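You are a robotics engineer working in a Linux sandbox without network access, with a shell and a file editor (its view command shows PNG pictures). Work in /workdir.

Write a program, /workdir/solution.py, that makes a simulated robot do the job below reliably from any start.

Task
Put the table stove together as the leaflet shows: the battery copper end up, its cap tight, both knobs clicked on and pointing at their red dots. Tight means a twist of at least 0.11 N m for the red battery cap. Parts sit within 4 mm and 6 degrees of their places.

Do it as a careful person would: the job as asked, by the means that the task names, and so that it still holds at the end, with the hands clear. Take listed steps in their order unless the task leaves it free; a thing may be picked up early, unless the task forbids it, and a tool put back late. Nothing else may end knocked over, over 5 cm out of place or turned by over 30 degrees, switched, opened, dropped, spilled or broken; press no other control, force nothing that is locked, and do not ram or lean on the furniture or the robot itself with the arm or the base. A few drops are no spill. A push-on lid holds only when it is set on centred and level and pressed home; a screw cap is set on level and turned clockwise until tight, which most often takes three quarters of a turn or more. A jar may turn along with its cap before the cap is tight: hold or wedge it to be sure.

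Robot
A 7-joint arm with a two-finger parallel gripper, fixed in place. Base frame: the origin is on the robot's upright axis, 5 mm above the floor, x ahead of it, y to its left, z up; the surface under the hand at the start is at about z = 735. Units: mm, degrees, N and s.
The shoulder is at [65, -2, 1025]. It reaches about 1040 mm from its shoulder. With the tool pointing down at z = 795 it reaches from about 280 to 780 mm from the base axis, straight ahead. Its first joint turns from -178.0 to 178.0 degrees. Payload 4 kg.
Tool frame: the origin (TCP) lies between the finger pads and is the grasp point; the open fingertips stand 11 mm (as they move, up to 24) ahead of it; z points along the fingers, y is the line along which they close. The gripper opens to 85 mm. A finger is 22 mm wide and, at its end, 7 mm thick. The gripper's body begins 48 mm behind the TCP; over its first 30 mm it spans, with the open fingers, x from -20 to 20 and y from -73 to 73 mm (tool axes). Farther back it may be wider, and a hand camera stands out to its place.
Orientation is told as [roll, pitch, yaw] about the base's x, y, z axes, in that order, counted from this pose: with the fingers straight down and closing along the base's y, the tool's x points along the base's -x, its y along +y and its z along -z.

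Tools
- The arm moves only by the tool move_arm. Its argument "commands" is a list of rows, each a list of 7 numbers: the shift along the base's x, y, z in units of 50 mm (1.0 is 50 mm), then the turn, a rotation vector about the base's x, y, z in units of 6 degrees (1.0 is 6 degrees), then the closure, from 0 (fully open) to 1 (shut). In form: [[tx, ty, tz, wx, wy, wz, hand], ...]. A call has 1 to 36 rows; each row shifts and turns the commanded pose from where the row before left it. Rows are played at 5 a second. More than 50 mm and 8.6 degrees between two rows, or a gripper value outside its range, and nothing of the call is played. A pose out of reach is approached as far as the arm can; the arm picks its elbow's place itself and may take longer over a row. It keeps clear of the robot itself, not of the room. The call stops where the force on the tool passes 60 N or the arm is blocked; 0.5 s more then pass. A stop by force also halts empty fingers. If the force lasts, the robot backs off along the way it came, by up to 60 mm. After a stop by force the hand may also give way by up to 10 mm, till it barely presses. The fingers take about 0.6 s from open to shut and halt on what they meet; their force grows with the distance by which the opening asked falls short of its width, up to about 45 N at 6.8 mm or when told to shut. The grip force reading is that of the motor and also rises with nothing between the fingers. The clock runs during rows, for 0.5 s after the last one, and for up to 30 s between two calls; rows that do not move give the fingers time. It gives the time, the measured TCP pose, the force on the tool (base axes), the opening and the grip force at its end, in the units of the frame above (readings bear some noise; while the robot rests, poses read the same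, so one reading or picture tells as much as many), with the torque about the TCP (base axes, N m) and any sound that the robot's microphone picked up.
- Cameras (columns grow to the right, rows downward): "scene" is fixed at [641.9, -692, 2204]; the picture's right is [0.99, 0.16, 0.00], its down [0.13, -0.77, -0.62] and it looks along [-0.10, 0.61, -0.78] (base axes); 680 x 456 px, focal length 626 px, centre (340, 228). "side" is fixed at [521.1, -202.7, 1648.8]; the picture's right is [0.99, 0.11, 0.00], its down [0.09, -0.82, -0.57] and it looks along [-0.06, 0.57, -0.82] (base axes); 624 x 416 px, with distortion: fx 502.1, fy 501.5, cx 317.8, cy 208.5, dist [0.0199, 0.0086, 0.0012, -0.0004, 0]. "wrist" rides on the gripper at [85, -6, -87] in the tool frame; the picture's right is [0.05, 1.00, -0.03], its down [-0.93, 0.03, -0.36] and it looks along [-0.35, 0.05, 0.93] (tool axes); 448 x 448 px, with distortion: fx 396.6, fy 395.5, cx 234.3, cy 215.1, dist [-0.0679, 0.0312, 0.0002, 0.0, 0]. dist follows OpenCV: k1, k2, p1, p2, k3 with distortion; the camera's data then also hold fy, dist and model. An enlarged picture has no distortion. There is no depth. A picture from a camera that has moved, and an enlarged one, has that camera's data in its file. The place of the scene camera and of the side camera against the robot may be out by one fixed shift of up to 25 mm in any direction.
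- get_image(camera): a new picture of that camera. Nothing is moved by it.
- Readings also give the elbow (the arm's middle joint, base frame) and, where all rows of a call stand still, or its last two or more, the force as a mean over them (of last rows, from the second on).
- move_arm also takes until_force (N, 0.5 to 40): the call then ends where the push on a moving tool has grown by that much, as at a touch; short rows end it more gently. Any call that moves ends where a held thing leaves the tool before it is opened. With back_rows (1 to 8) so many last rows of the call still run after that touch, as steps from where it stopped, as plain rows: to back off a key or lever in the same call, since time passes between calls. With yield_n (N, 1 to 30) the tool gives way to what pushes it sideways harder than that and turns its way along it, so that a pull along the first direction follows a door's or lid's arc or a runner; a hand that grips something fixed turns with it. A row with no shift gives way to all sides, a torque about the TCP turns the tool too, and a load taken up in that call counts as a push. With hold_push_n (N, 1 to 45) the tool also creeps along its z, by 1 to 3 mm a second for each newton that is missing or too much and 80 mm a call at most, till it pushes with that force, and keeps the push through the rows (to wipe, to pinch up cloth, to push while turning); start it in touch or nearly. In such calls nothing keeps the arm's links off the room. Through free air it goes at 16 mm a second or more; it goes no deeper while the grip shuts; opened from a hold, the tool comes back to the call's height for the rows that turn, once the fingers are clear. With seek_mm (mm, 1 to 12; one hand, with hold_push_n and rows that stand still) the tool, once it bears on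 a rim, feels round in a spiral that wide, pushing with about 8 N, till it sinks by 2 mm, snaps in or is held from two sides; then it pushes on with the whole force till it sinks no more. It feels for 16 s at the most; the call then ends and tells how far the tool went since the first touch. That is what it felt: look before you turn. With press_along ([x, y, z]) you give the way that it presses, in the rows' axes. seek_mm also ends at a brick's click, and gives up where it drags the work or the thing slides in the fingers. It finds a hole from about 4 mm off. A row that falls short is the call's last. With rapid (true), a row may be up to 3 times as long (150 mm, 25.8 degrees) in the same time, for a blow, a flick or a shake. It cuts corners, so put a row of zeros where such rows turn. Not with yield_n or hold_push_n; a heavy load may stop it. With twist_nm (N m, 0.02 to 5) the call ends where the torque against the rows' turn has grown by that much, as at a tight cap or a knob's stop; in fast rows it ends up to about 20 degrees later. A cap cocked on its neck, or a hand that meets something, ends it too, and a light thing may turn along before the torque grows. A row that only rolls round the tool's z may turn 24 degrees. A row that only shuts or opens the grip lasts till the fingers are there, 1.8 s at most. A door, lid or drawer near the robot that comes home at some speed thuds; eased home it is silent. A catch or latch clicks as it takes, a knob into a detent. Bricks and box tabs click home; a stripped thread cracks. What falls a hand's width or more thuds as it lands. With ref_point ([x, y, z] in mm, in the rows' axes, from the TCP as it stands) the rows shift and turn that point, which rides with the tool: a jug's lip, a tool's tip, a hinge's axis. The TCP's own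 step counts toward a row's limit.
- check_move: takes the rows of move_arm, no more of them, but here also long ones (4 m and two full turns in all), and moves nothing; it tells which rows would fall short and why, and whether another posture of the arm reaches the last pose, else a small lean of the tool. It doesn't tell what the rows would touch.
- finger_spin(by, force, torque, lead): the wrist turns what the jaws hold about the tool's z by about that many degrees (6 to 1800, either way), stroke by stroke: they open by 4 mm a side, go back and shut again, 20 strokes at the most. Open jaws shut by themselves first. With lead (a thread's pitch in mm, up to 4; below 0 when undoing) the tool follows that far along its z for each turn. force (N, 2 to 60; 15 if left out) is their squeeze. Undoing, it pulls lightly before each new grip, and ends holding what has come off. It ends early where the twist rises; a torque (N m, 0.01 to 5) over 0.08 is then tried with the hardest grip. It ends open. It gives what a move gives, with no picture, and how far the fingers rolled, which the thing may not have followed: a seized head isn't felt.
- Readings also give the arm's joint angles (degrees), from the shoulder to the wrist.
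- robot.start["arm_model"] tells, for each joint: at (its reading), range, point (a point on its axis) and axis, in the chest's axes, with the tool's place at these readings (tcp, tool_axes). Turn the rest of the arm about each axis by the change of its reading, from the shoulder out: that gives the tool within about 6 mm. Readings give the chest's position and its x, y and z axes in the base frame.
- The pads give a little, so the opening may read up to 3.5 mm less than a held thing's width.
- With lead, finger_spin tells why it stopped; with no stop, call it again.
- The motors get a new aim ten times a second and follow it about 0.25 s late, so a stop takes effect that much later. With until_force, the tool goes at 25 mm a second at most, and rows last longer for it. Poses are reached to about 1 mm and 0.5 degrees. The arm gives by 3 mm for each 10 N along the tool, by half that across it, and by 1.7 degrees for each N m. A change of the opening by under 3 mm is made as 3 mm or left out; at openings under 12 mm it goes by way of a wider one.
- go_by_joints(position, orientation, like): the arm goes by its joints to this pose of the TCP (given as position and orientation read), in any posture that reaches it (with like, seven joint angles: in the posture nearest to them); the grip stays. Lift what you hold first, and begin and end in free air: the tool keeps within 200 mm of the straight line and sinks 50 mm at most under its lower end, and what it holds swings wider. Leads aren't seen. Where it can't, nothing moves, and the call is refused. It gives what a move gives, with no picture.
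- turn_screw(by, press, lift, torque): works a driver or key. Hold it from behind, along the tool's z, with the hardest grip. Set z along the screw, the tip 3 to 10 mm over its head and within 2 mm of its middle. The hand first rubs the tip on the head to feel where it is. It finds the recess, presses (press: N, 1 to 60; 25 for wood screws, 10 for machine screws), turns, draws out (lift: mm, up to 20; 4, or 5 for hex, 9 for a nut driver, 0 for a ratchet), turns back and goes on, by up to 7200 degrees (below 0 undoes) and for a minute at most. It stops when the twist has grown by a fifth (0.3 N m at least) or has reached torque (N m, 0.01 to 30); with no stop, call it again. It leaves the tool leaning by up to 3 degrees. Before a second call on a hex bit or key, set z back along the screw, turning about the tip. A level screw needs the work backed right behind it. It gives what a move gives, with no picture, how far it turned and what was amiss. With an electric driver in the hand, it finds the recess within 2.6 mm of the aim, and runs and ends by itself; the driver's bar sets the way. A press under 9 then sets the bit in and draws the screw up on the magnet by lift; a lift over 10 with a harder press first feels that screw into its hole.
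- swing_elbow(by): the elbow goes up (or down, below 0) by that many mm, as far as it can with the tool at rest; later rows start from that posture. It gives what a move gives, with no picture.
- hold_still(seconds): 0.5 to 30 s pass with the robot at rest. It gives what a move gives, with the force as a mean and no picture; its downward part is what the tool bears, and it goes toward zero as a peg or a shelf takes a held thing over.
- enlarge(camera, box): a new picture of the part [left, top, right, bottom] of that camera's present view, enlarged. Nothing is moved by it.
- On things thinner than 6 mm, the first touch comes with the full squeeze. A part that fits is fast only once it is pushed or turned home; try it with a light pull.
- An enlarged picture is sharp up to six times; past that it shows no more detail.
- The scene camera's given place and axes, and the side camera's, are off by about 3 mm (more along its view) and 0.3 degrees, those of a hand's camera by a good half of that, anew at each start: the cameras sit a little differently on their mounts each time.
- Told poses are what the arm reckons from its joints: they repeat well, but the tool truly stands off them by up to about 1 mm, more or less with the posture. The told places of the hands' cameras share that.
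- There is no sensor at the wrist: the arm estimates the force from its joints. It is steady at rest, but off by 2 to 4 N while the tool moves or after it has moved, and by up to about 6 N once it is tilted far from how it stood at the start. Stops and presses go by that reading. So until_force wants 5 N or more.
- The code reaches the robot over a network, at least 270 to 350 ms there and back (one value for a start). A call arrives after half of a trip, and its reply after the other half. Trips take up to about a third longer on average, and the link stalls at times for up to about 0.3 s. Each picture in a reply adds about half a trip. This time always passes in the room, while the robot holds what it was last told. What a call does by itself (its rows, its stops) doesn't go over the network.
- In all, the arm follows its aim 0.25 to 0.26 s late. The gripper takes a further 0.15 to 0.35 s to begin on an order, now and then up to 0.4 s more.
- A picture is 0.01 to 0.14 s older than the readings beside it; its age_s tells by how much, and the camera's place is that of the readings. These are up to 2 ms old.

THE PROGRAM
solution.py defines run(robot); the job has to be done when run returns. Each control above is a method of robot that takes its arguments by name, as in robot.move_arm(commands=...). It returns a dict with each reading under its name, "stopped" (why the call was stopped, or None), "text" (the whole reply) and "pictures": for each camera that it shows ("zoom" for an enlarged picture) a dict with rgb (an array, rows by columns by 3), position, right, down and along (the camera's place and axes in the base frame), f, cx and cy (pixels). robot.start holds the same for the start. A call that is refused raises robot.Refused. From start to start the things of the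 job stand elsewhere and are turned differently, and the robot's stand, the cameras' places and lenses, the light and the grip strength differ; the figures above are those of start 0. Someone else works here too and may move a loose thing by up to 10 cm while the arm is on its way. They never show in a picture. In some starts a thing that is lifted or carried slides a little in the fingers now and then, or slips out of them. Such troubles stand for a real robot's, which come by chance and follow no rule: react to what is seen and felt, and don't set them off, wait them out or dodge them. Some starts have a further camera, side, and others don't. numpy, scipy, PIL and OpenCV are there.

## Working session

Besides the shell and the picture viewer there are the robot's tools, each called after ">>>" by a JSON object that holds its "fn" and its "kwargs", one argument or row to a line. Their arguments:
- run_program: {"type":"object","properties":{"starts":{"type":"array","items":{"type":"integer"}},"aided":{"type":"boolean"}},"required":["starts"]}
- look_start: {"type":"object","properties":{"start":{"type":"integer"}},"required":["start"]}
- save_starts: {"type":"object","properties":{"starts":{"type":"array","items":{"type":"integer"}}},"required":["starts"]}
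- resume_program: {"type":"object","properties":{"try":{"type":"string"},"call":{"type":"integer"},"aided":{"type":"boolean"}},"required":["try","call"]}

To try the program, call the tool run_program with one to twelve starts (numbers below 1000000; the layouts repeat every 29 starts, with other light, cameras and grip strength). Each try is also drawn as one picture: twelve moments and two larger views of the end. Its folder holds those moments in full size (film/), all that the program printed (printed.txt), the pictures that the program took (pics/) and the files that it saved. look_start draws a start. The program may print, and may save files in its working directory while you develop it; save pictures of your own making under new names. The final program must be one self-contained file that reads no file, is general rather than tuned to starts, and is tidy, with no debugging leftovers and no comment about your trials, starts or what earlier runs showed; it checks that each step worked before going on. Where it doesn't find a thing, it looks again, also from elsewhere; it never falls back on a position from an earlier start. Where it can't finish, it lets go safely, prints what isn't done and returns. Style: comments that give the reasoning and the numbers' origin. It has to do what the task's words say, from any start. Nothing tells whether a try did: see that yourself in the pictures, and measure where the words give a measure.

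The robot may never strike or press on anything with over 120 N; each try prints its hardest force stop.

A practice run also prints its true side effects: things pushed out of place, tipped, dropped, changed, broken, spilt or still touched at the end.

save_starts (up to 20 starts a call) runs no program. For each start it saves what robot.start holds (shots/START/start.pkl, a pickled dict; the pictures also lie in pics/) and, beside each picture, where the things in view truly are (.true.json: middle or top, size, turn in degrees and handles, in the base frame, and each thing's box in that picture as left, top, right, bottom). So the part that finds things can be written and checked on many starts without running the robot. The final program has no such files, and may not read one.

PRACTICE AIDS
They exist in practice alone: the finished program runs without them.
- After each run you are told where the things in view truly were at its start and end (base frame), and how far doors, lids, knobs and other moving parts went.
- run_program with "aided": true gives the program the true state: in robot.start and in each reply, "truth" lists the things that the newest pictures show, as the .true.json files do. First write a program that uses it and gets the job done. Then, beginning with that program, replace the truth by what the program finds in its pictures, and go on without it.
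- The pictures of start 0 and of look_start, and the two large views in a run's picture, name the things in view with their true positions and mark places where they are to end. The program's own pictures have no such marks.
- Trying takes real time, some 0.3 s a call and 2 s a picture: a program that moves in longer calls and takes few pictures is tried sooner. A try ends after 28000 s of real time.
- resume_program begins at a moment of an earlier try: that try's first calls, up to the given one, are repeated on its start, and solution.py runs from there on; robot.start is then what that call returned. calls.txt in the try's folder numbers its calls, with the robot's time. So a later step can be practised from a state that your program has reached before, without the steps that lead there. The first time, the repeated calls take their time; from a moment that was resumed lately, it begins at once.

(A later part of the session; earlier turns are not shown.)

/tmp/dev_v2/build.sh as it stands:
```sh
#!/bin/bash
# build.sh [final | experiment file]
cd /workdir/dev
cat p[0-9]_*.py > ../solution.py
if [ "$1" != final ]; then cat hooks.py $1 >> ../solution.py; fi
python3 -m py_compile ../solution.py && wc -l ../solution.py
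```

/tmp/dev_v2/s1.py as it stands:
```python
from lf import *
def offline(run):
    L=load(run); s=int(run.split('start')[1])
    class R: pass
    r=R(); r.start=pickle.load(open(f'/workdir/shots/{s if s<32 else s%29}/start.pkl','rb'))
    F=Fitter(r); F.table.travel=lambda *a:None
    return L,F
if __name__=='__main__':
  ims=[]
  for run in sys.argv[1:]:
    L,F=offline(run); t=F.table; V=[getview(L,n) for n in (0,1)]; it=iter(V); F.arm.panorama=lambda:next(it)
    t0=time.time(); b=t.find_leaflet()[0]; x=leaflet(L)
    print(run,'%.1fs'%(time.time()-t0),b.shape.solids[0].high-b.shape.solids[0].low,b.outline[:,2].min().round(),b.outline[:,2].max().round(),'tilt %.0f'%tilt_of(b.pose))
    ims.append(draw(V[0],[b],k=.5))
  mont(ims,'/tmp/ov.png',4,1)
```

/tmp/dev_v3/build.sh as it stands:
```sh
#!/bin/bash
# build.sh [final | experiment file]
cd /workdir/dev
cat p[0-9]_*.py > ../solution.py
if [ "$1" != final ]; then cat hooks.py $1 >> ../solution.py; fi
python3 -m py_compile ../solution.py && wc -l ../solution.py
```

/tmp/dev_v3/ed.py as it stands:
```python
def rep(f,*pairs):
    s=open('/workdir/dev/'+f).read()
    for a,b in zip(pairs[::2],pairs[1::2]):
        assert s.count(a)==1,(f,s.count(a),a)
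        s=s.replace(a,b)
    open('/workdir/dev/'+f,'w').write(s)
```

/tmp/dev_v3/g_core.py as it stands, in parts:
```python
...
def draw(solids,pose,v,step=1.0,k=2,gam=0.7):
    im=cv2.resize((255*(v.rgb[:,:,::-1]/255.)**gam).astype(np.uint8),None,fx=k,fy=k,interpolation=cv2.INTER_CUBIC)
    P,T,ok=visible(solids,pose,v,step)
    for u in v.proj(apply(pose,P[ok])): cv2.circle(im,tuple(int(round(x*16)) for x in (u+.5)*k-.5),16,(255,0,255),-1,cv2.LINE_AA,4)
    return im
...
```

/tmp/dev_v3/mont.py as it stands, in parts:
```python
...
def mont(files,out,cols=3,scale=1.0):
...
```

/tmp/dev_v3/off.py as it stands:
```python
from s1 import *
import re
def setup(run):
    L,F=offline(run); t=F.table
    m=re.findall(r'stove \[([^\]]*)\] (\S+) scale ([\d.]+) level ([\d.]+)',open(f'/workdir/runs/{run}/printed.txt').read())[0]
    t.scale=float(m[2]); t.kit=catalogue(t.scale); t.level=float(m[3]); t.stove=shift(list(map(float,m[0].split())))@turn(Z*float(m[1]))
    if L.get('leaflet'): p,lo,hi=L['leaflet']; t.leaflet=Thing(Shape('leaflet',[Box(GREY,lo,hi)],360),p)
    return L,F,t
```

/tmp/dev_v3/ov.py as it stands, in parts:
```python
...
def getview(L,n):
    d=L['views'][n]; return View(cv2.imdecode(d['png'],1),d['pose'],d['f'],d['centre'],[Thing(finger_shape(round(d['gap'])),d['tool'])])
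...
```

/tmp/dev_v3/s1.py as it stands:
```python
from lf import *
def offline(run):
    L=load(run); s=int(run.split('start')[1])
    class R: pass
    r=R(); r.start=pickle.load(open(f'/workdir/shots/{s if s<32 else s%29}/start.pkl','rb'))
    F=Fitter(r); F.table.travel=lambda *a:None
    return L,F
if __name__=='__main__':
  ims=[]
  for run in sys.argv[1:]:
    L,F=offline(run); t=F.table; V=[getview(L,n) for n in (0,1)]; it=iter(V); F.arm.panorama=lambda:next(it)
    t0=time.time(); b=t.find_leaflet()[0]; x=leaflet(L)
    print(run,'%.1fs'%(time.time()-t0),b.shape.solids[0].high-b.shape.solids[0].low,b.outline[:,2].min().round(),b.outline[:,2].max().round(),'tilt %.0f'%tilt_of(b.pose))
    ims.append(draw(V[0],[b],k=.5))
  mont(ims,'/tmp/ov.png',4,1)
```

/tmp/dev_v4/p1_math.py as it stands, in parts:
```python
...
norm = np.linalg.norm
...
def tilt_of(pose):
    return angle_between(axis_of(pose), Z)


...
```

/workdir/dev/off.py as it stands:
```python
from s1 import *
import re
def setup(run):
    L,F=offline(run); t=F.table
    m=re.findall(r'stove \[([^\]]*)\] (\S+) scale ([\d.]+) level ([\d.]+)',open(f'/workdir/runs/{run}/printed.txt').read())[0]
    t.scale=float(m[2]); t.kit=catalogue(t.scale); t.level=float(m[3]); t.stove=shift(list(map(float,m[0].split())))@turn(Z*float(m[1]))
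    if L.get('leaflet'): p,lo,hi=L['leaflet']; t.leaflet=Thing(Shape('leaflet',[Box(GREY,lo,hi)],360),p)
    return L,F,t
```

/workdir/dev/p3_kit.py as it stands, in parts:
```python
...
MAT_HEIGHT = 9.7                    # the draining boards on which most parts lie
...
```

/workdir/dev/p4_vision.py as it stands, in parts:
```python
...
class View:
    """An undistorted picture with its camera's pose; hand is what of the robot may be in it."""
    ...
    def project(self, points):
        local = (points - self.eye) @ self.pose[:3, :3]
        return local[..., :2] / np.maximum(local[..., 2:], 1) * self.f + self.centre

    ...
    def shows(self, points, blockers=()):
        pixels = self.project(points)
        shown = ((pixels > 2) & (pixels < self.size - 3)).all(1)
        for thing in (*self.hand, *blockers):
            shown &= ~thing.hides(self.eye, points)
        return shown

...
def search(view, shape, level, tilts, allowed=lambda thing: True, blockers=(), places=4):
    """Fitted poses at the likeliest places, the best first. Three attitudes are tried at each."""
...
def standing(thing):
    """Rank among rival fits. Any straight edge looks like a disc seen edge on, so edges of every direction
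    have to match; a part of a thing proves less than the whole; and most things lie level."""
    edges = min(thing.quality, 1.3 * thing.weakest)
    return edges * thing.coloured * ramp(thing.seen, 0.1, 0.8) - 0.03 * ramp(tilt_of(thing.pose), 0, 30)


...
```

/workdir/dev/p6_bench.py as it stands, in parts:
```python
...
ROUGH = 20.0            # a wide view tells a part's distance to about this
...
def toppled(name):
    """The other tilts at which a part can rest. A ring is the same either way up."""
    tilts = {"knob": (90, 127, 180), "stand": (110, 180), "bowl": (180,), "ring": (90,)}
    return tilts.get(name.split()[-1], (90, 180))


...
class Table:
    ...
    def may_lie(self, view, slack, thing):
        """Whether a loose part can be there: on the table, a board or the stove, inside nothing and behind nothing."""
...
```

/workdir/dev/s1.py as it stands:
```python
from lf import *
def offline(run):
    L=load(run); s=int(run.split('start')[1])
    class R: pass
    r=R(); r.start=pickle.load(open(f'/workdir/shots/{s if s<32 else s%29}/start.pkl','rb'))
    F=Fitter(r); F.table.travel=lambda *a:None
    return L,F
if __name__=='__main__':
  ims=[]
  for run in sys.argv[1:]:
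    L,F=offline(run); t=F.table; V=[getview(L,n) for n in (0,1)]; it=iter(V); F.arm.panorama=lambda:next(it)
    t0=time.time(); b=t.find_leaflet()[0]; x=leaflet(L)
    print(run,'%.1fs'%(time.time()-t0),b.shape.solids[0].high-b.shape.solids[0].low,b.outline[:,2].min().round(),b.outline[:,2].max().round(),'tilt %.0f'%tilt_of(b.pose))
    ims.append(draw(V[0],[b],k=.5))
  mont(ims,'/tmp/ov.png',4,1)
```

View /tmp/ov.png

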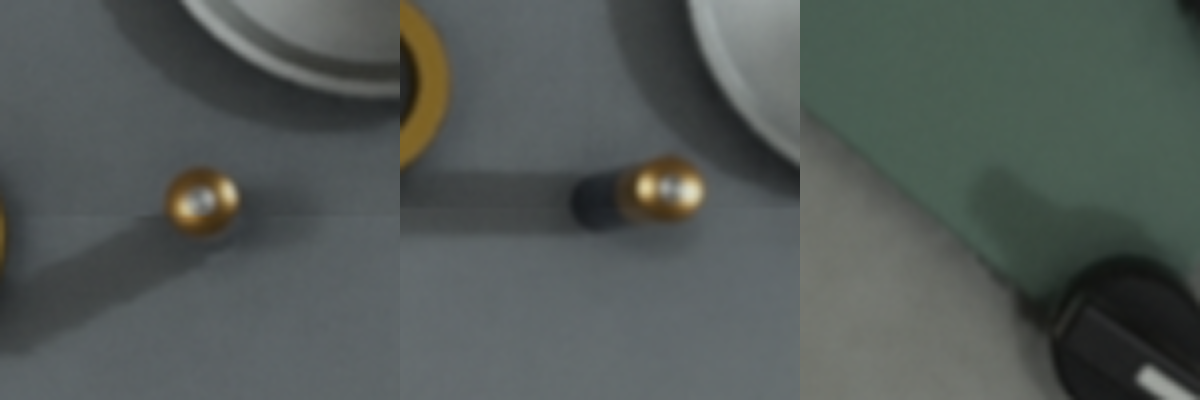

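```bash
cd /workdir/dev && export OMP_NUM_THREADS=1 OPENBLAS_NUM_THREADS=1 && cat p2_solids.py; grep -n "def draw" -A14 lib.py lf.py | head -40
```

```text
# ---------------------------------------------------------------- solids
# A solid tells which of its edges and surface spots face an eye, which
# points it hides from that eye, and how far points are from it.

DARK, BRASS, RED, GREY = range(4)
RAY_START = 0.25    # a sight line begins this far off its own surface


class Lathe:
    """A solid of revolution. Its (r, z) outline runs anticlockwise; smooth corners show no edge."""

    def __init__(self, colour, outline, smooth=(), scale=1.0):
        self.colour = colour
        self.a = np.array(outline) * scale
        self.b = np.roll(self.a, -1, axis=0)
        self.normal = unit(self.b - self.a)[:, ::-1] * [1, -1]
        self.rims = np.array([p for k, p in enumerate(self.a) if p[0] > 0 and k not in smooth])
        self.faces = (self.a[:, 0] > 0) | (self.b[:, 0] > 0)

    @staticmethod
    def circles(rims, step):
        counts = np.maximum(2 * np.pi * rims[:, 0] / step, 8).astype(int)
        phi = np.concatenate([(np.arange(n) + 0.4 * k) * 2 * np.pi / n for k, n in enumerate(counts)])
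        r, z = np.repeat(rims, counts, axis=0).T
        cos, sin = np.cos(phi), np.sin(phi)
        return np.c_[r * cos, r * sin, z], np.c_[-sin, cos, 0 * z]

    def edges(self, eye, step):
        """Points and tangents on the rims, and on the flanks where sight lines graze."""
        points, tangents = ([part] for part in self.circles(self.rims, step))
        off_axis, towards = np.hypot(*eye[:2]), np.arctan2(eye[1], eye[0])
        for a, b, (nr, nz) in zip(self.a[self.faces], self.b[self.faces], self.normal[self.faces]):
            count, graze = int(norm(b - a) / step), nr * a[0] - nz * (eye[2] - a[1])
            if count and abs(graze) < abs(nr) * off_axis:
                for phi in towards + np.array([-1, 1]) * np.arccos(graze / (nr * off_axis)):
                    plane = np.array([[np.cos(phi), np.sin(phi), 0], Z])
                    points.append((a + np.outer((np.arange(count) + 0.5) / count, b - a)) @ plane)
                    tangents.append(np.tile(unit(b - a) @ plane, (count, 1)))
        return np.vstack(points), np.vstack(tangents)

    def spots(self, step):
        """Points amid each face; on a long one also near its rim, where a disc and a ring differ in colour."""
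        broad = self.faces & (norm(self.b - self.a, axis=1) > 2.2)
        a, b = self.a[broad], self.b[broad]
        centroid = (a[:, :1] + 2 * b[:, :1]) / (3 * (a + b)[:, :1])
        near_rim = np.where(a[:, :1] > b[:, :1], a + 3 * unit(b - a), b + 3 * unit(a - b))
        return self.circles(np.vstack([a + centroid * (b - a), near_rim[norm(b - a, axis=1) > 13]]), step)[0]

    def hides(self, eye, points):
        p, d = points.T, unit(eye - points).T
        a, b, normal = (v[self.faces].T[:, :, None] for v in (self.a, self.b, self.normal))
        # Each face lies on nr * r + nz * z = const: a quadratic along the sight line.
        k0, k1 = normal[0] * a[0] + normal[1] * (a[1] - p[2]), -normal[1] * d[2]
        qa = normal[0] ** 2 * (d[0] ** 2 + d[1] ** 2) - k1 ** 2
        qb = normal[0] ** 2 * (p[0] * d[0] + p[1] * d[1]) - k0 * k1
        qc = normal[0] ** 2 * (p[0] ** 2 + p[1] ** 2) - k0 ** 2
        square = qb ** 2 - qa * qc
        hidden = np.zeros(len(points), bool)
        for sign in (-1, 1):
            t = (sign * np.sqrt(np.maximum(square, 0)) - qb) / np.where(qa == 0, 1e-12, qa)
            r, z = np.hypot(p[0] + t * d[0], p[1] + t * d[1]) - a[0], p[2] + t * d[2] - a[1]
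            along = (r * (b[0] - a[0]) + z * (b[1] - a[1])) / ((b - a) ** 2).sum(0)
            on_face = (abs(r * normal[0] + z * normal[1]) < 1e-3) & (along > 0) & (along < 1)
            hidden |= (on_face & (t > RAY_START)).any(0)
        return hidden

    def distance(self, points):
        offset = np.c_[norm(points[:, :2], axis=1), points[:, 2]][:, None] - self.a[self.faces]
        side = (self.b - self.a)[self.faces]
        along = np.clip((offset * side).sum(-1) / (side ** 2).sum(-1), 0, 1)
        nearest = norm(offset - along[..., None] * side, axis=-1).min(1)
        # Inside, a line drawn outwards crosses the outline an odd number of times.
        level = (offset[..., 1] > 0) != (offset[..., 1] > side[:, 1])
        outwards = (offset * self.normal[self.faces]).sum(-1) * side[:, 1] < 0
        return np.where((level & outwards).sum(1) % 2, -nearest, nearest)


class Box:
    """A cuboid between two corners, turned about the z axis."""

    def __init__(self, colour, low, high, yaw=0, scale=1.0):
        self.colour = colour
        self.low, self.high = np.minimum(low, high) * scale, np.maximum(low, high) * scale
        self.axes = turn(Z * yaw)[:3, :3]

    def _ticks(self, axis, step):
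        count = int(round((self.high - self.low)[axis] / step))
        return self.low[axis] + (np.arange(count) + 0.5) / max(count, 1) * (self.high - self.low)[axis]

    def _grid(self, step, running):
        lines = [self._ticks(k, step) if k in running else (self.low[k], self.high[k]) for k in range(3)]
        return np.stack(np.meshgrid(*lines), -1).reshape(-1, 3) @ self.axes.T

    def edges(self, eye, step):
        points = [self._grid(step, [k]) for k in range(3)]
        return np.vstack(points), np.repeat(self.axes.T, [len(p) for p in points], axis=0)

    def spots(self, step):
        return np.vstack([self._grid(step, pair) for pair in ((0, 1), (0, 2), (1, 2))])

    def corners(self):
        return self._grid(1, [])

    def hides(self, eye, points):
        p, d = points @ self.axes, unit(eye - points) @ self.axes
        d = np.where(d == 0, 1e-12, d)
        t0, t1 = (self.low - p) / d, (self.high - p) / d
        enter, leave = np.minimum(t0, t1).max(1), np.maximum(t0, t1).min(1)
        return (leave > np.maximum(enter, 0) + RAY_START) & (enter < norm(eye - points, axis=1))

    def distance(self, points):
        p = points @ self.axes
        beyond = np.maximum(self.low - p, p - self.high)
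        return norm(np.maximum(beyond, 0), axis=-1) + np.minimum(beyond.max(-1), 0)


class Shape:
    """A rigid thing made of solids, with the origin under its middle when upright.

    period is the turn about z after which it looks the same; 0 means round."""

    def __init__(self, name, solids, period=0):
        self.name, self.solids, self.period = name, solids, period
        self.outline = np.vstack([s.edges(1e4 * Z, 2.0)[0] for s in solids])
        self.radius = norm(self.outline[:, :2], axis=1).max()
        self.height = self.outline[:, 2].max()
        self.middle = Z * (self.outline[:, 2].min() + self.height) / 2
        self.extent = norm(self.outline - self.middle, axis=1).max()
        spots = [s.spots(self.extent / 5) for s in solids]
        self.spots = np.vstack(spots)
        self.colours = np.repeat([s.colour for s in solids], [len(p) for p in spots])
        self._aspects = {}

    def hides(self, eye, points):
        return np.any([s.hides(eye, points) for s in self.solids], axis=0)

    def edges(self, eye, step):
        """The edge points that show, with their tangents; a step apart as the eye sees them."""
        points, tangents = map(np.vstack, zip(*(s.edges(eye, step) for s in self.solids)))
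        length = np.cumsum(norm(np.cross(tangents, unit(eye - points)), axis=1))
        shown = (np.diff(length // 1, prepend=0) > 0) & ~self.hides(eye, points)
        return points[shown], tangents[shown]

    def aspect(self, eye):
        """A sparse sample of the edges and spots that show; shared by sight lines within 4 degrees."""
        key = tuple(np.round(unit(eye - self.middle) * 8))
        if key not in self._aspects:
            eye = self.middle + 350 * unit(np.array(key))
            points, tangents = self.edges(eye, self.extent / 9)
            few = np.linspace(0, len(points) - 1, min(len(points), 110)).astype(int)
            shown = np.flatnonzero(~self.hides(eye, self.spots))
            shown = shown[np.linspace(0, len(shown) - 1, min(len(shown), 30)).astype(int)]
            self._aspects[key] = points[few], tangents[few], self.spots[shown], self.colours[shown]
        return self._aspects[key]


@dataclass(eq=False)
class Thing:
    """A shape at a pose, and what a picture had to say about that."""

    shape: Shape
    pose: np.ndarray
    quality: float = 0.0    # how well its edges matched
    seen: float = 1.0       # how much of it was in view
    coloured: float = 1.0   # how well its colours matched
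    points: int = 0         # how many edge points were compared
    weakest: float = 0.0    # how well the edges matched in the direction where they did so least

    @property
    def middle(self):
        return apply(self.pose, self.shape.middle)

    @property
    def outline(self):
        return apply(self.pose, self.shape.outline)

    @property
    def foot(self):
        return self.outline[:, 2].min()

    def moved(self, motion):
        return replace(self, pose=motion @ self.pose)

    def hides(self, eye, points):
        hidden = norm(np.cross(unit(points - eye), self.middle - eye), axis=1) < self.shape.extent + 2
        if hidden.any():
            back = inverse(self.pose)
            hidden[hidden] = self.shape.hides(apply(back, eye), apply(back, points[hidden]))
        return hidden

    def distance(self, points, far=25.0):
        """From each point to the surface, negative inside; anything beyond far counts as far."""
        result = np.full(len(points), far)
        near = norm(points - self.middle, axis=1) < self.shape.extent + far
        if near.any():
            local = apply(inverse(self.pose), points[near])
            result[near] = np.min([s.distance(local) for s in self.shape.solids], axis=0)
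        return np.minimum(result, far)


lib.py:7:def draw(v,things,k=2,gam=.6,step=None,blockers=(),label=True):
lib.py-8-    im=cv2.resize((255*(v.rgb[:,:,::-1]/255.)**gam).astype(np.uint8),None,fx=k,fy=k,interpolation=cv2.INTER_CUBIC)
lib.py-9-    for t in things:
lib.py-10-        P=apply(t.pose,t.shape.edges(apply(inverse(t.pose),v.eye),step or 5*v.depth(t.middle)/v.f/k*1.5)[0]); P=P[v.shows(P,blockers)]
lib.py-11-        for u in v.project(P): cv2.circle(im,tuple(int(round(x*16)) for x in (u+.5)*k-.5),14,(255,0,255),-1,cv2.LINE_AA,4)
lib.py-12-        if label: cv2.putText(im,'%s %.2f'%(t.shape.name[:1]+t.shape.name.split()[-1],t.quality),tuple(int(x) for x in np.clip(v.project(t.middle)*k,15,v.size*k-15)),0,.5,(0,255,255),1)
lib.py-13-    return im
lib.py-14-def stitch(tiles,hand=()):
lib.py-15-    f=tiles[0]['f']; lo=np.min([-np.array([t['cx'],t['cy']])/t['f'] for t in tiles],0); hi=np.max([(448-np.array([t['cx'],t['cy']]))/t['f'] for t in tiles],0)
lib.py-16-    size=((hi-lo)*f).astype(int); c=-lo*f-.5; out=np.zeros((size[1],size[0],3),np.uint8)
lib.py-17-    for t in tiles:
lib.py-18-        k=f/t['f']; M=np.array([[k,0,c[0]-k*(t['cx']-.5)],[0,k,c[1]-k*(t['cy']-.5)]])
lib.py-19-        cv2.warpAffine(t['rgb'],M,tuple(size),out,cv2.INTER_LINEAR,cv2.BORDER_TRANSPARENT)
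lib.py-20-    return View(out,camera_pose(tiles[-1]),f,c,hand)
lib.py-21-NAME={'iron pot stand':'pot stand','stove knob':'knob','red battery cap':'battery cap'}
```

```bash
cd /workdir/dev && export OMP_NUM_THREADS=1 OPENBLAS_NUM_THREADS=1 && cat > q12.py <<'E'
from off import *
name=sys.argv[1]; ims=[]
for d in sorted(glob.glob('/workdir/runs/%s/log.pkl'%sys.argv[2])):
    run=d.split('/')[-2]
    try: L,F,t=setup(run)
    except Exception as e: continue
    out=[]
    for n in range(1,5):
        v=getview(L,n)
        T=[x for x in L['views'][n]['truth'] if NAME.get(x['name'],x['name'])==name]
        if not T or not v.shows(np.array([T[0]['centre']])).all(): continue
        for p in search(v,t.kit[name],t.level+MAT_HEIGHT/2,[0],lambda th: th.foot<t.level+30 and t.may_lie(v,ROUGH,th)):
            if norm(p.middle-T[0]['centre'])<22: out.append((standing(p),p,v,T[0]))
    print(run,[('%.2f q%.2f w%.2f c%.1f t%d'%(s,p.quality,p.weakest,p.coloured,tilt_of(p.pose))) for s,p,v,_ in out],flush=True)
    if out and max(o[0] for o in out)<.5:
        for s,p,v,x in out[:2]:
            u=v.project(p.middle).round().astype(int); 
            w=View(v.rgb[max(u[1]-30,0):u[1]+30,max(u[0]-30,0):u[0]+30],v.pose,v.f,v.centre-np.maximum(u-30,0),[])
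            ims.append(cv2.resize(draw(w,[p],k=5,label=False),(300,300)))
if ims: mont(ims[:12],'/tmp/ov.png',4,1)
E
timeout 560 python3 q12.py battery '0[12][6780-2]*'
```

```text
016_start1 ['0.59 q0.83 w0.74 c0.7 t6', '0.23 q0.53 w0.36 c0.5 t0']
016_start10 ['0.62 q0.63 w0.54 c1.0 t8', '0.53 q0.62 w0.55 c0.9 t0']
016_start5 ['0.36 q0.43 w0.36 c0.8 t0', '0.60 q0.68 w0.58 c0.9 t0']
016_start7 ['0.26 q0.45 w0.20 c1.0 t4', '0.21 q0.46 w0.34 c0.5 t8']
016_start9 ['0.26 q0.43 w0.32 c0.6 t0', '0.56 q0.68 w0.59 c0.8 t0']
017_start0 ['0.44 q0.63 w0.54 c0.7 t0', '0.31 q0.39 w0.36 c0.8 t0']
017_start1 ['0.60 q0.81 w0.76 c0.8 t6', '0.18 q0.54 w0.33 c0.4 t0']
017_start13 ['0.52 q0.63 w0.47 c0.8 t0', '0.26 q0.43 w0.27 c0.7 t4']
017_start16 ['0.50 q0.67 w0.59 c0.8 t0', '0.69 q0.70 w0.63 c1.0 t7']
017_start17 ['0.33 q0.43 w0.35 c0.8 t0']
017_start3 ['0.58 q0.62 w0.56 c0.9 t0']
017_start4 ['0.39 q0.60 w0.34 c0.9 t7']
017_start9 ['0.31 q0.41 w0.31 c0.8 t0', '0.62 q0.70 w0.59 c0.9 t0']
018_start11 ['0.34 q0.47 w0.34 c0.8 t4', '0.55 q0.67 w0.54 c0.8 t0']
018_start12 ['0.44 q0.58 w0.45 c0.7 t0', '0.63 q0.80 w0.70 c0.8 t5']
018_start14 ['0.60 q0.70 w0.61 c0.9 t4', '0.42 q0.57 w0.49 c0.7 t0']
018_start15 ['0.62 q0.67 w0.60 c0.9 t0']
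018_start2 ['0.50 q0.55 w0.47 c0.9 t0', '0.70 q0.70 w0.61 c1.0 t0']
018_start5 ['0.35 q0.43 w0.35 c0.8 t0', '0.61 q0.68 w0.59 c0.9 t0']
018_start6 ['0.46 q0.56 w0.44 c0.8 t1', '0.43 q0.59 w0.44 c0.8 t0']
018_start8 ['0.26 q0.44 w0.33 c0.6 t3']
020_start18 ['0.39 q0.49 w0.42 c0.8 t0', '0.51 q0.53 w0.40 c1.0 t6']
020_start19 ['0.55 q0.69 w0.63 c0.8 t0', '0.43 q0.57 w0.52 c0.8 t0']
020_start21 ['0.65 q0.70 w0.60 c0.9 t0', '0.33 q0.57 w0.26 c1.0 t2']
020_start23 ['0.23 q0.42 w0.28 c1.0 t1', '0.12 q0.36 w0.31 c0.4 t6']
020_start24 ['0.66 q0.67 w0.56 c1.0 t0', '0.43 q0.66 w0.33 c1.0 t3']
020_start25 ['0.18 q0.31 w0.26 c0.6 t7', '0.52 q0.57 w0.48 c0.9 t1']
020_start26 ['0.53 q0.61 w0.48 c0.9 t0', '0.16 q0.25 w0.16 c0.8 t5']
021_start10 ['0.24 q0.38 w0.29 c0.6 t0', '0.45 q0.60 w0.55 c0.8 t0']
021_start19 ['0.54 q0.68 w0.60 c0.8 t0', '0.44 q0.55 w0.49 c0.8 t0']
021_start20 ['0.21 q0.44 w0.30 c0.6 t4', '0.46 q0.67 w0.60 c0.7 t0']
021_start22 ['0.68 q0.68 w0.52 c1.0 t0', '0.20 q0.35 w0.21 c0.8 t10']
021_start24 ['0.63 q0.67 w0.55 c0.9 t0', '0.52 q0.63 w0.45 c0.9 t2']
021_start27 ['0.49 q0.64 w0.57 c0.8 t0', '0.53 q0.60 w0.48 c0.9 t1']
021_start28 ['0.27 q0.44 w0.27 c0.8 t0', '0.55 q0.72 w0.67 c0.8 t0']
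021_start7 ['0.47 q0.65 w0.59 c0.7 t9', '0.35 q0.46 w0.37 c0.8 t0']
022_start100 ['0.63 q0.68 w0.56 c0.9 t0', '0.40 q0.65 w0.34 c0.9 t2']
022_start101 ['0.38 q0.56 w0.45 c0.7 t0', '0.51 q0.67 w0.59 c0.8 t6']
022_start102 ['0.67 q0.75 w0.68 c0.9 t0']
022_start103 ['0.43 q0.57 w0.48 c0.8 t0', '0.09 q0.36 w0.18 c0.5 t15']
022_start104 ['0.27 q0.33 w0.24 c0.9 t0']
022_start105 ['0.38 q0.66 w0.54 c0.6 t5', '0.45 q0.63 w0.54 c0.7 t0']
022_start106 ['0.69 q0.69 w0.64 c1.0 t0', '0.47 q0.51 w0.41 c0.9 t0']
022_start107 ['0.25 q0.35 w0.21 c0.9 t0', '0.68 q0.72 w0.64 c1.0 t0']
```

View /tmp/ov.png

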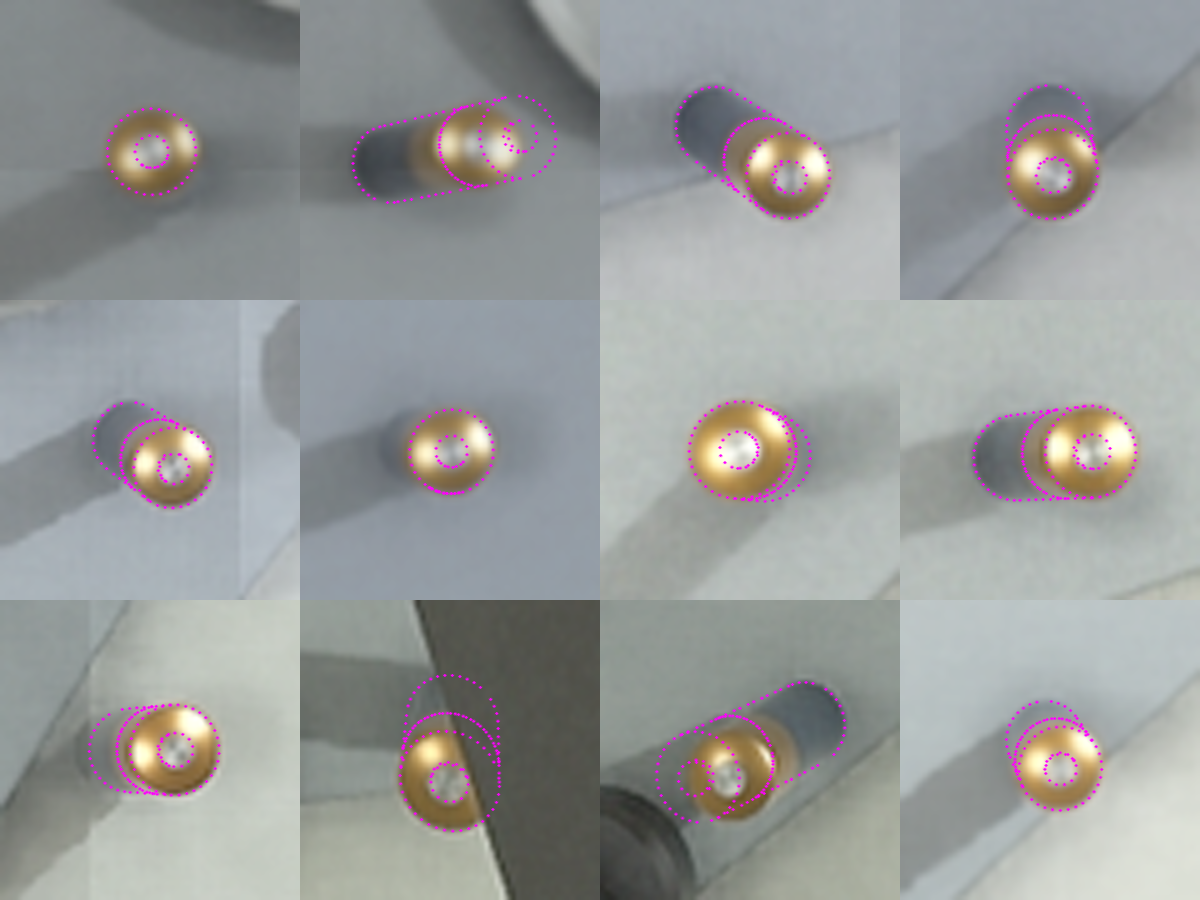

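```bash
cd /workdir/dev && python3 - <<'E'
from ed import rep
rep('p6_bench.py','''    """The other tilts at which a part can rest. A ring is the same either way up."""
    tilts = {"knob": (90, 127, 180), "stand": (110, 180), "bowl": (180,), "ring": (90,)}''',
'''    """The other tilts at which a fallen part can come to rest. A ring is the same either way up."""
    tilts = {"knob": (90, 127, 180), "stand": (110, 180), "bowl": (180,), "ring": (90,), "battery": (90,)}''')
E
./build.sh; cp -r /workdir/dev /tmp/dev_v5
```

```text
1738 ../solution.py
```

>>> {"fn": "run_program", "kwargs": {
  "starts": [108,109,110,111,112,113,114,115],
  "aided": true
}}

```text
start 108: the program ran to its end; ended at 762 s after 410 calls; force stops 0; side effects: none; picture: runs/023_start108/film.png
truly, at the start (base frame, mm): table stove middle [474.0, 343.0, 786.0], turned -55.0 degrees; drip bowl middle [185.0, 591.0, 762.0], turned 124.0 degrees; large burner head middle [386.0, 594.0, 764.0], turned -50.0 degrees; large flame ring middle [466.0, 617.0, 761.0], turned -63.0 degrees; large burner lid middle [311.0, 495.0, 762.0], turned 38.0 degrees; iron pot stand middle [356.0, 736.0, 783.0], turned 6.0 degrees; drip bowl middle [632.0, -93.0, 758.0], turned 151.0 degrees; small burner head middle [709.0, 301.0, 755.0], turned 39.0 degrees; small flame ring middle [681.0, 109.0, 761.0], turned 22.0 degrees; small burner lid middle [565.0, 153.0, 762.0], turned 68.0 degrees; iron pot stand middle [828.0, 190.0, 780.0], turned 171.0 degrees; battery middle [606.0, 45.0, 779.0], turned 69.0 degrees; stove knob middle [244.0, 424.0, 767.0], turned 92.0 degrees; stove knob middle [513.0, 106.0, 767.0], turned -27.0 degrees; red battery cap middle [551.0, 10.0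, 765.0], turned -179.0 degrees; green draining board middle [301.0, 613.0, 750.0], turned -50.0 degrees
truly, at the end (base frame, mm): table stove middle [474.0, 343.0, 786.0], turned -55.0 degrees; drip bowl middle [454.0, 422.0, 813.0], turned 98.0 degrees; large burner head middle [455.0, 422.0, 825.0], turned -75.0 degrees; large flame ring middle [455.0, 422.0, 835.0], turned -88.0 degrees; large burner lid middle [455.0, 422.0, 842.0], turned 13.0 degrees; iron pot stand middle [454.0, 422.0, 834.0], turned -54.0 degrees; drip bowl middle [542.0, 297.0, 813.0], turned -173.0 degrees; small burner head middle [542.0, 298.0, 825.0], turned 44.0 degrees; small flame ring middle [542.0, 298.0, 835.0], turned 57.0 degrees; small burner lid middle [543.0, 298.0, 842.0], turned 74.0 degrees; iron pot stand middle [543.0, 298.0, 834.0], turned -144.0 degrees; battery middle [483.0, 200.0, 801.0], turned 79.0 degrees; stove knob middle [379.0, 332.0, 819.0], turned -55.0 degrees; stove knob middle [432.0, 257.0, 819.0], turned -55.0 degrees; red battery cap middle [482.0, 200.0, 819.0], turned 15.0 degrees; table stove leaflet middle [742.0, 538.0, 874.0], turned -51.0 degrees
                                                                                                                                                                                                                                                                                                                                                                                                                                                                                                                                                                                                                                                                                                                                                                                                                                                                                                                                                                                                                                                                                                                                                                                                                                                 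                                                                                                                                                                                                                                                                                                                                                                                                                                                                                                                                                                                                                                                                                                                                                                                                                                                                                                                                                                                                                                                                                                                                                                                                                                                                                                            
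 END calls 410 t 762.0 cpu 79 mem 447

start 109: the program ran to its end; ended at 750 s after 404 calls; force stops 0; side effects: none; picture: runs/023_start109/film.png
truly, at the start (base frame, mm): table stove middle [413.0, 511.0, 784.0], turned -127.0 degrees; drip bowl middle [36.0, 560.0, 762.0], turned -75.0 degrees; large burner head middle [180.0, 551.0, 764.0], turned -152.0 degrees; large flame ring middle [260.0, 603.0, 760.0], turned -150.0 degrees; large burner lid middle [188.0, 688.0, 761.0], turned -7.0 degrees; iron pot stand middle [274.0, 830.0, 777.0], turned 36.0 degrees; drip bowl middle [692.0, 147.0, 762.0], turned 25.0 degrees; small burner head middle [714.0, 350.0, 764.0], turned -163.0 degrees; small flame ring middle [529.0, 204.0, 760.0], turned -138.0 degrees; small burner lid middle [576.0, 287.0, 761.0], turned -97.0 degrees; iron pot stand middle [812.0, 347.0, 782.0], turned -86.0 degrees; battery middle [597.0, 250.0, 778.0], turned -117.0 degrees; stove knob middle [135.0, 492.0, 767.0], turned 175.0 degrees; stove knob middle [454.0, 208.0, 763.0], turned 45.0 degrees; red battery cap middle [609.0, 137.0, 765.0], turned -50.0 degrees; grey draining board middle [665.0, 249.0, 750.0], turned -35.0 degrees
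truly, at the end (base frame, mm): table stove middle [413.0, 511.0, 784.0], turned -127.0 degrees; drip bowl middle [478.0, 552.0, 809.0], turned -80.0 degrees; large burner head middle [478.0, 553.0, 820.0], turned 171.0 degrees; large flame ring middle [478.0, 553.0, 830.0], turned -157.0 degrees; large burner lid middle [478.0, 553.0, 837.0], turned -44.0 degrees; iron pot stand middle [479.0, 552.0, 829.0], turned 53.0 degrees; drip bowl middle [392.0, 436.0, 809.0], turned 78.0 degrees; small burner head middle [392.0, 437.0, 820.0], turned -140.0 degrees; small flame ring middle [392.0, 437.0, 830.0], turned -115.0 degrees; small burner lid middle [392.0, 437.0, 837.0], turned -74.0 degrees; iron pot stand middle [393.0, 436.0, 829.0], turned -37.0 degrees; battery middle [286.0, 462.0, 798.0], turned -61.0 degrees; stove knob middle [375.0, 593.0, 815.0], turned -126.0 degrees; stove knob middle [323.0, 524.0, 815.0], turned -127.0 degrees; red battery cap middle [286.0, 461.0, 814.0], turned 54.0 degrees; grey draining board middle [665.0, 249.0, 750.0], turned -35.0 degrees
                                                                                                                                                                                                                                                                                                                                                                                                                                                                                                                                                                                                                                                                                                                                                                                                                                                                                                                                                                                                                                                                                                                                                                                                                                                                                                                                                  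                                                                                                                                                                                                                                                                                                                                                                                                                                                                                                                                                                                                                                                                                                                                                                                                                                                                                                                                                                                                                                                                                                                                                                                                           
 END calls 404 t 750.2 cpu 75 mem 449

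start 110: the program ran to its end; ended at 786 s after 421 calls; force stops 0; side effects: none; picture: runs/023_start110/film.png
truly, at the start (base frame, mm): table stove middle [303.0, 497.0, 776.0], turned 60.0 degrees; drip bowl middle [-87.0, 558.0, 752.0], turned -168.0 degrees; large burner head middle [160.0, 757.0, 749.0], turned -169.0 degrees; large flame ring middle [100.0, 629.0, 750.0], turned 56.0 degrees; large burner lid middle [11.0, 516.0, 752.0], turned 96.0 degrees; iron pot stand middle [41.0, 819.0, 771.0], turned -129.0 degrees; drip bowl middle [577.0, 212.0, 752.0], turned -81.0 degrees; small burner head middle [439.0, 340.0, 754.0], turned -75.0 degrees; small flame ring middle [515.0, 443.0, 750.0], turned 130.0 degrees; small burner lid middle [476.0, 252.0, 752.0], turned 128.0 degrees; iron pot stand middle [692.0, 334.0, 773.0], turned -17.0 degrees; battery middle [449.0, 185.0, 769.0], turned -99.0 degrees; stove knob middle [-12.0, 464.0, 757.0], turned -92.0 degrees; stove knob middle [410.0, 209.0, 757.0], turned 155.0 degrees; red battery cap middle [502.0, 147.0, 755.0], turned -90.0 degrees
truly, at the end (base frame, mm): table stove middle [303.0, 497.0, 776.0], turned 60.0 degrees; drip bowl middle [239.0, 446.0, 803.0], turned 135.0 degrees; large burner head middle [238.0, 445.0, 815.0], turned -138.0 degrees; large flame ring middle [238.0, 445.0, 825.0], turned 26.0 degrees; large burner lid middle [238.0, 446.0, 833.0], turned 66.0 degrees; iron pot stand middle [239.0, 447.0, 824.0], turned -120.0 degrees; drip bowl middle [315.0, 579.0, 803.0], turned -23.0 degrees; small burner head middle [316.0, 580.0, 815.0], turned -45.0 degrees; small flame ring middle [317.0, 579.0, 825.0], turned 160.0 degrees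; small burner lid middle [317.0, 579.0, 833.0], turned 159.0 degrees; iron pot stand middle [316.0, 579.0, 824.0], turned 60.0 degrees; battery middle [432.0, 567.0, 791.0], turned -74.0 degrees; stove knob middle [400.0, 495.0, 809.0], turned 60.0 degrees; stove knob middle [353.0, 415.0, 809.0], turned 60.0 degrees; red battery cap middle [432.0, 566.0, 809.0], turned 25.0 degrees; table stove leaflet middle [543.0, 752.0, 863.0], turned -39.0 degrees
                                                                                                                                                                                                                                                                                                                                                                                                                                                                                                                                                                                                                                                                                                                                                                                                                                                                                                                                                                                                                                                                                                                                                                                                                                                                                                                                                                                                                                                                                                                                                                                                                                                                                                                                                                                                                                                                                                                                                                                                                     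                                                                                                                                                                                                                                                                                                                                                                                                                                                                                                                                        
 END calls 421 t 785.3 cpu 86 mem 472

start 111: the program ran to its end; ended at 29 s after 24 calls; force stops 0; side effects: none; picture: runs/023_start111/film.png
truly, at the start (base frame, mm): table stove middle [435.0, 313.0, 783.0], turned -49.0 degrees; drip bowl middle [70.0, 421.0, 759.0], turned 135.0 degrees; large burner head middle [180.0, 504.0, 760.0], turned 59.0 degrees; large burner lid middle [346.0, 575.0, 758.0], turned -82.0 degrees; iron pot stand middle [252.0, 651.0, 780.0], turned 34.0 degrees; drip bowl middle [699.0, -8.0, 759.0], turned 166.0 degrees; small burner head middle [589.0, 43.0, 760.0], turned 27.0 degrees; small flame ring middle [635.0, 157.0, 757.0], turned -43.0 degrees; small burner lid middle [709.0, 208.0, 758.0], turned -93.0 degrees; iron pot stand middle [830.0, 170.0, 780.0], turned -94.0 degrees; battery middle [597.0, 1.0, 776.0], turned 91.0 degrees; stove knob middle [160.0, 349.0, 764.0], turned 108.0 degrees; stove knob middle [649.0, -86.0, 764.0], turned -116.0 degrees; red battery cap middle [529.0, 26.0, 762.0], turned -162.0 degrees; grey draining board middle [689.0, 70.0, 746.0], turned -34.0 degrees
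truly, at the end (base frame, mm): table stove middle [435.0, 313.0, 783.0], turned -49.0 degrees; drip bowl middle [70.0, 421.0, 759.0], turned 135.0 degrees; large burner head middle [180.0, 504.0, 760.0], turned 59.0 degrees; large burner lid middle [346.0, 575.0, 758.0], turned -82.0 degrees; iron pot stand middle [252.0, 651.0, 780.0], turned 34.0 degrees; drip bowl middle [699.0, -8.0, 759.0], turned 166.0 degrees; small burner head middle [589.0, 43.0, 760.0], turned 27.0 degrees; small flame ring middle [635.0, 157.0, 757.0], turned -43.0 degrees; small burner lid middle [709.0, 208.0, 758.0], turned -93.0 degrees; iron pot stand middle [830.0, 170.0, 780.0], turned -94.0 degrees; battery middle [597.0, 1.0, 776.0], turned 91.0 degrees; stove knob middle [160.0, 349.0, 764.0], turned 108.0 degrees; stove knob middle [649.0, -86.0, 764.0], turned -116.0 degrees; red battery cap middle [529.0, 26.0, 762.0], turned -162.0 degrees; grey draining board middle [689.0, 70.0, 746.0], turned -34.0 degrees
                                                                                                                                                                                                                                                                                                                                                                                                                                                                                                                                                                                                                                                                                                                                                                                                                                                                                                                                                                                                                                                                                                                                                                                                                                                                                                                                                                                                                                   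                                                                                                                                                                                                                                                                                                                                                                                                                                                                                                                                                                                                                                                                                                                                                                                                                                                                                                                                                                                                                                                                                                                             
 END calls 24 t 28.6 cpu 1 mem 101

start 112: the program ran to its end; ended at 743 s after 407 calls; force stops 0; side effects: none; picture: runs/023_start112/film.png
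truly, at the start (base frame, mm): table stove middle [465.0, 291.0, 789.0], turned 34.0 degrees; drip bowl middle [216.0, 695.0, 766.0], turned -74.0 degrees; large burner head middle [512.0, 606.0, 758.0], turned -52.0 degrees; large flame ring middle [315.0, 521.0, 765.0], turned -158.0 degrees; large burner lid middle [439.0, 474.0, 756.0], turned -17.0 degrees; iron pot stand middle [398.0, 709.0, 786.0], turned -44.0 degrees; drip bowl middle [657.0, -9.0, 766.0], turned 131.0 degrees; small burner head middle [737.0, 303.0, 758.0], turned -91.0 degrees; small flame ring middle [547.0, 100.0, 765.0], turned -44.0 degrees; small burner lid middle [584.0, -113.0, 758.0], turned 11.0 degrees; iron pot stand middle [787.0, 165.0, 786.0], turned -78.0 degrees; battery middle [527.0, -7.0, 773.0], turned -111.0 degrees; stove knob middle [574.0, -42.0, 771.0], turned 127.0 degrees; stove knob middle [496.0, 42.0, 762.0], turned 31.0 degrees; red battery cap middle [204.0, 477.0, 769.0], turned -45.0 degrees; grey draining board middle [671.0, 80.0, 754.0], turned -68.0 degrees
truly, at the end (base frame, mm): table stove middle [465.0, 291.0, 789.0], turned 34.0 degrees; drip bowl middle [511.0, 356.0, 815.0], turned -99.0 degrees; large burner head middle [389.0, 273.0, 827.0], turned -79.0 degrees; large flame ring middle [389.0, 274.0, 837.0], turned 176.0 degrees; large burner lid middle [389.0, 274.0, 843.0], turned -43.0 degrees; iron pot stand middle [511.0, 356.0, 836.0], turned -56.0 degrees; drip bowl middle [389.0, 273.0, 815.0], turned 165.0 degrees; small burner head middle [511.0, 356.0, 827.0], turned -86.0 degrees; small flame ring middle [511.0, 357.0, 837.0], turned -10.0 degrees; small burner lid middle [511.0, 357.0, 843.0], turned 82.0 degrees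; iron pot stand middle [389.0, 273.0, 836.0], turned -56.0 degrees; battery middle [605.0, 296.0, 803.0], turned -83.0 degrees; stove knob middle [547.0, 248.0, 821.0], turned 34.0 degrees; stove knob middle [474.0, 199.0, 821.0], turned 34.0 degrees; red battery cap middle [605.0, 296.0, 821.0], turned -21.0 degrees; table stove leaflet middle [757.0, 594.0, 876.0], turned -58.0 degrees
                                                                                                                                                                                                                                                                                                                                                                                                                                                                                                                                                                                                                                                                                                                                                                                                                                                                                                                                                                                                                                                                                                                                                                                                                                                                                                                                                                                                                                                                                                                                                                                                                                                                                                                                                                                                                                                                                                                                                                                                                                                                                        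                                                                                                                                                                                                                                                                                                                                                                                                                                                                     
 END calls 407 t 742.5 cpu 80 mem 434

start 113: the program ran to its end; ended at 965 s after 539 calls; force stops 0; side effects: none; picture: runs/023_start113/film.png
truly, at the start (base frame, mm): table stove middle [418.0, 463.0, 770.0], turned -34.0 degrees; drip bowl middle [16.0, 502.0, 747.0], turned 110.0 degrees; large burner head middle [291.0, 709.0, 749.0], turned 52.0 degrees; large flame ring middle [180.0, 525.0, 745.0], turned -23.0 degrees; large burner lid middle [219.0, 624.0, 746.0], turned 156.0 degrees; iron pot stand middle [184.0, 792.0, 764.0], turned -78.0 degrees; drip bowl middle [755.0, 175.0, 747.0], turned -111.0 degrees; small burner head middle [722.0, 484.0, 739.0], turned -67.0 degrees; small flame ring middle [559.0, 288.0, 745.0], turned -24.0 degrees; small burner lid middle [621.0, 369.0, 746.0], turned -21.0 degrees; iron pot stand middle [813.0, 323.0, 767.0], turned -122.0 degrees; battery middle [607.0, 202.0, 763.0], turned 37.0 degrees; stove knob middle [81.0, 431.0, 742.0], turned -80.0 degrees; stove knob middle [664.0, 115.0, 752.0], turned -45.0 degrees; red battery cap middle [559.0, 178.0, 750.0], turned 33.0 degrees
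truly, at the end (base frame, mm): table stove middle [418.0, 463.0, 770.0], turned -34.0 degrees; drip bowl middle [374.0, 528.0, 796.0], turned 108.0 degrees; large burner head middle [373.0, 528.0, 807.0], turned 48.0 degrees; large flame ring middle [374.0, 528.0, 817.0], turned -26.0 degrees; large burner lid middle [374.0, 528.0, 824.0], turned 152.0 degrees; iron pot stand middle [374.0, 527.0, 816.0], turned -124.0 degrees; drip bowl middle [495.0, 447.0, 796.0], turned -85.0 degrees; small burner head middle [496.0, 446.0, 807.0], turned -71.0 degrees; small flame ring middle [496.0, 446.0, 817.0], turned 2.0 degrees; small burner lid middle [497.0, 446.0, 824.0], turned 6.0 degrees; iron pot stand middle [495.0, 447.0, 816.0], turned -124.0 degrees; battery middle [475.0, 336.0, 784.0], turned -94.0 degrees; stove knob middle [336.0, 421.0, 802.0], turned -34.0 degrees; stove knob middle [410.0, 371.0, 802.0], turned -34.0 degrees; red battery cap middle [475.0, 337.0, 801.0], turned -118.0 degrees; table stove leaflet middle [575.0, 744.0, 857.0], turned -38.0 degrees
                                                                                                                                                                                                                                                                                                                                                                                                                                                                                                                                                                                                                                                                                                                                                                                                                                                                                                                                                                                                                                                                                                                                                                                                                                                                                                                                                       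                                                                                                                                                                                                                                                                                                                                                                                                                                                                                                                                                                                                                                                                                                                                                                                                                                                                                                                                                                                                                                                                                                                                                                                                     
 END calls 539 t 964.7 cpu 107 mem 593

start 114: the program ran to its end; ended at 829 s after 432 calls; force stops 0; side effects: none; picture: runs/023_start114/film.png
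truly, at the start (base frame, mm): table stove middle [523.0, 280.0, 789.0], turned -47.0 degrees; drip bowl middle [134.0, 528.0, 766.0], turned -180.0 degrees; large burner head middle [246.0, 489.0, 768.0], turned 70.0 degrees; large flame ring middle [191.0, 420.0, 765.0], turned 51.0 degrees; large burner lid middle [384.0, 435.0, 766.0], turned 121.0 degrees; iron pot stand middle [358.0, 584.0, 787.0], turned -178.0 degrees; drip bowl middle [724.0, -86.0, 766.0], turned 12.0 degrees; small burner head middle [760.0, 256.0, 759.0], turned 166.0 degrees; small flame ring middle [654.0, 49.0, 765.0], turned 104.0 degrees; small burner lid middle [669.0, -159.0, 766.0], turned 15.0 degrees; iron pot stand middle [881.0, 38.0, 787.0], turned -8.0 degrees; battery middle [589.0, -60.0, 783.0], turned -101.0 degrees; stove knob middle [207.0, 361.0, 771.0], turned -140.0 degrees; stove knob middle [638.0, -116.0, 771.0], turned 110.0 degrees; red battery cap middle [599.0, 9.0, 770.0], turned -20.0 degrees; green draining board middle [286.0, 500.0, 755.0], turned -50.0 degrees
truly, at the end (base frame, mm): table stove middle [523.0, 280.0, 789.0], turned -47.0 degrees; drip bowl middle [494.0, 353.0, 815.0], turned 163.0 degrees; large burner head middle [494.0, 352.0, 826.0], turned 52.0 degrees; large flame ring middle [494.0, 352.0, 836.0], turned 3.0 degrees; large burner lid middle [495.0, 352.0, 843.0], turned 104.0 degrees; iron pot stand middle [493.0, 353.0, 835.0], turned 133.0 degrees; drip bowl middle [593.0, 245.0, 815.0], turned 53.0 degrees; small burner head middle [592.0, 246.0, 826.0], turned 178.0 degrees; small flame ring middle [593.0, 246.0, 836.0], turned 117.0 degrees; small burner lid middle [594.0, 246.0, 843.0], turned 57.0 degrees;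 iron pot stand middle [594.0, 246.0, 835.0], turned 43.0 degrees; battery middle [549.0, 145.0, 803.0], turned -92.0 degrees; stove knob middle [434.0, 258.0, 821.0], turned -47.0 degrees; stove knob middle [493.0, 193.0, 821.0], turned -47.0 degrees; red battery cap middle [548.0, 145.0, 820.0], turned 131.0 degrees; table stove leaflet middle [762.0, 530.0, 878.0], turned -61.0 degrees
                                                                                                                                                                                                                                                                                                                                                                                                                                                                                                                                                                                                                                                                                                                                                                                                                                                                                                                                                                                                                                                                                                                                                                                                                                                                                                                                                                                                                                                                                                                                                                                                                                                                                                                                                                                                                                                                                                                                                                                                                                                                                        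                                                                                                                                                                                                                                                                                                                                                                                                                                                                    
 END calls 432 t 828.7 cpu 101 mem 424

start 115: the program ran to its end; ended at 779 s after 418 calls; force stops 0; side effects: none; picture: runs/023_start115/film.png
truly, at the start (base frame, mm): table stove middle [471.0, 464.0, 783.0], turned 43.0 degrees; drip bowl middle [66.0, 621.0, 759.0], turned -115.0 degrees; large burner head middle [259.0, 672.0, 761.0], turned 85.0 degrees; large flame ring middle [237.0, 599.0, 757.0], turned 93.0 degrees; large burner lid middle [360.0, 781.0, 758.0], turned 7.0 degrees; iron pot stand middle [260.0, 828.0, 780.0], turned -129.0 degrees; drip bowl middle [682.0, 148.0, 759.0], turned 172.0 degrees; small burner head middle [627.0, 343.0, 761.0], turned -27.0 degrees; small flame ring middle [573.0, 218.0, 757.0], turned -173.0 degrees; small burner lid middle [696.0, 363.0, 758.0], turned 170.0 degrees; iron pot stand middle [792.0, 282.0, 780.0], turned 26.0 degrees; battery middle [631.0, 270.0, 776.0], turned -174.0 degrees; stove knob middle [247.0, 506.0, 764.0], turned -125.0 degrees; stove knob middle [564.0, 139.0, 764.0], turned -161.0 degrees; red battery cap middle [492.0, 192.0, 762.0], turned -51.0 degrees; green draining board middle [211.0, 679.0, 746.0], turned -34.0 degrees
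truly, at the end (base frame, mm): table stove middle [471.0, 464.0, 783.0], turned 43.0 degrees; drip bowl middle [396.0, 433.0, 810.0], turned -162.0 degrees; large burner head middle [396.0, 434.0, 821.0], turned 68.0 degrees; large flame ring middle [396.0, 435.0, 831.0], turned 76.0 degrees; large burner lid middle [396.0, 435.0, 839.0], turned 20.0 degrees; iron pot stand middle [396.0, 433.0, 831.0], turned -137.0 degrees; drip bowl middle [507.0, 537.0, 810.0], turned -176.0 degrees; small burner head middle [507.0, 536.0, 821.0], turned -15.0 degrees; small flame ring middle [507.0, 537.0, 831.0], turned -161.0 degrees; small burner lid middle [508.0, 537.0, 839.0], turned -177.0 degrees; iron pot stand middle [507.0, 537.0, 831.0], turned 43.0 degrees; battery middle [612.0, 491.0, 797.0], turned 163.0 degrees; stove knob middle [561.0, 433.0, 816.0], turned 43.0 degrees; stove knob middle [494.0, 371.0, 816.0], turned 43.0 degrees; red battery cap middle [612.0, 491.0, 815.0], turned 59.0 degrees; table stove leaflet middle [696.0, 740.0, 873.0], turned -49.0 degrees
                                                                                                                                                                                                                                                                                                                                                                                                                                                                                                                                                                                                                                                                                                                                                                                                                                                                                                                                                                                                                                                                                                                                                                                                                                                                                                                                                        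                                                                                                                                                                                                                                                                                                                                                                                                                                                                                                                                                                                                                                                                                                                                                                                                                                                                                                                                                                                                                                                                                                                                                                                                     
 END calls 418 t 778.8 cpu 76 mem 455
```

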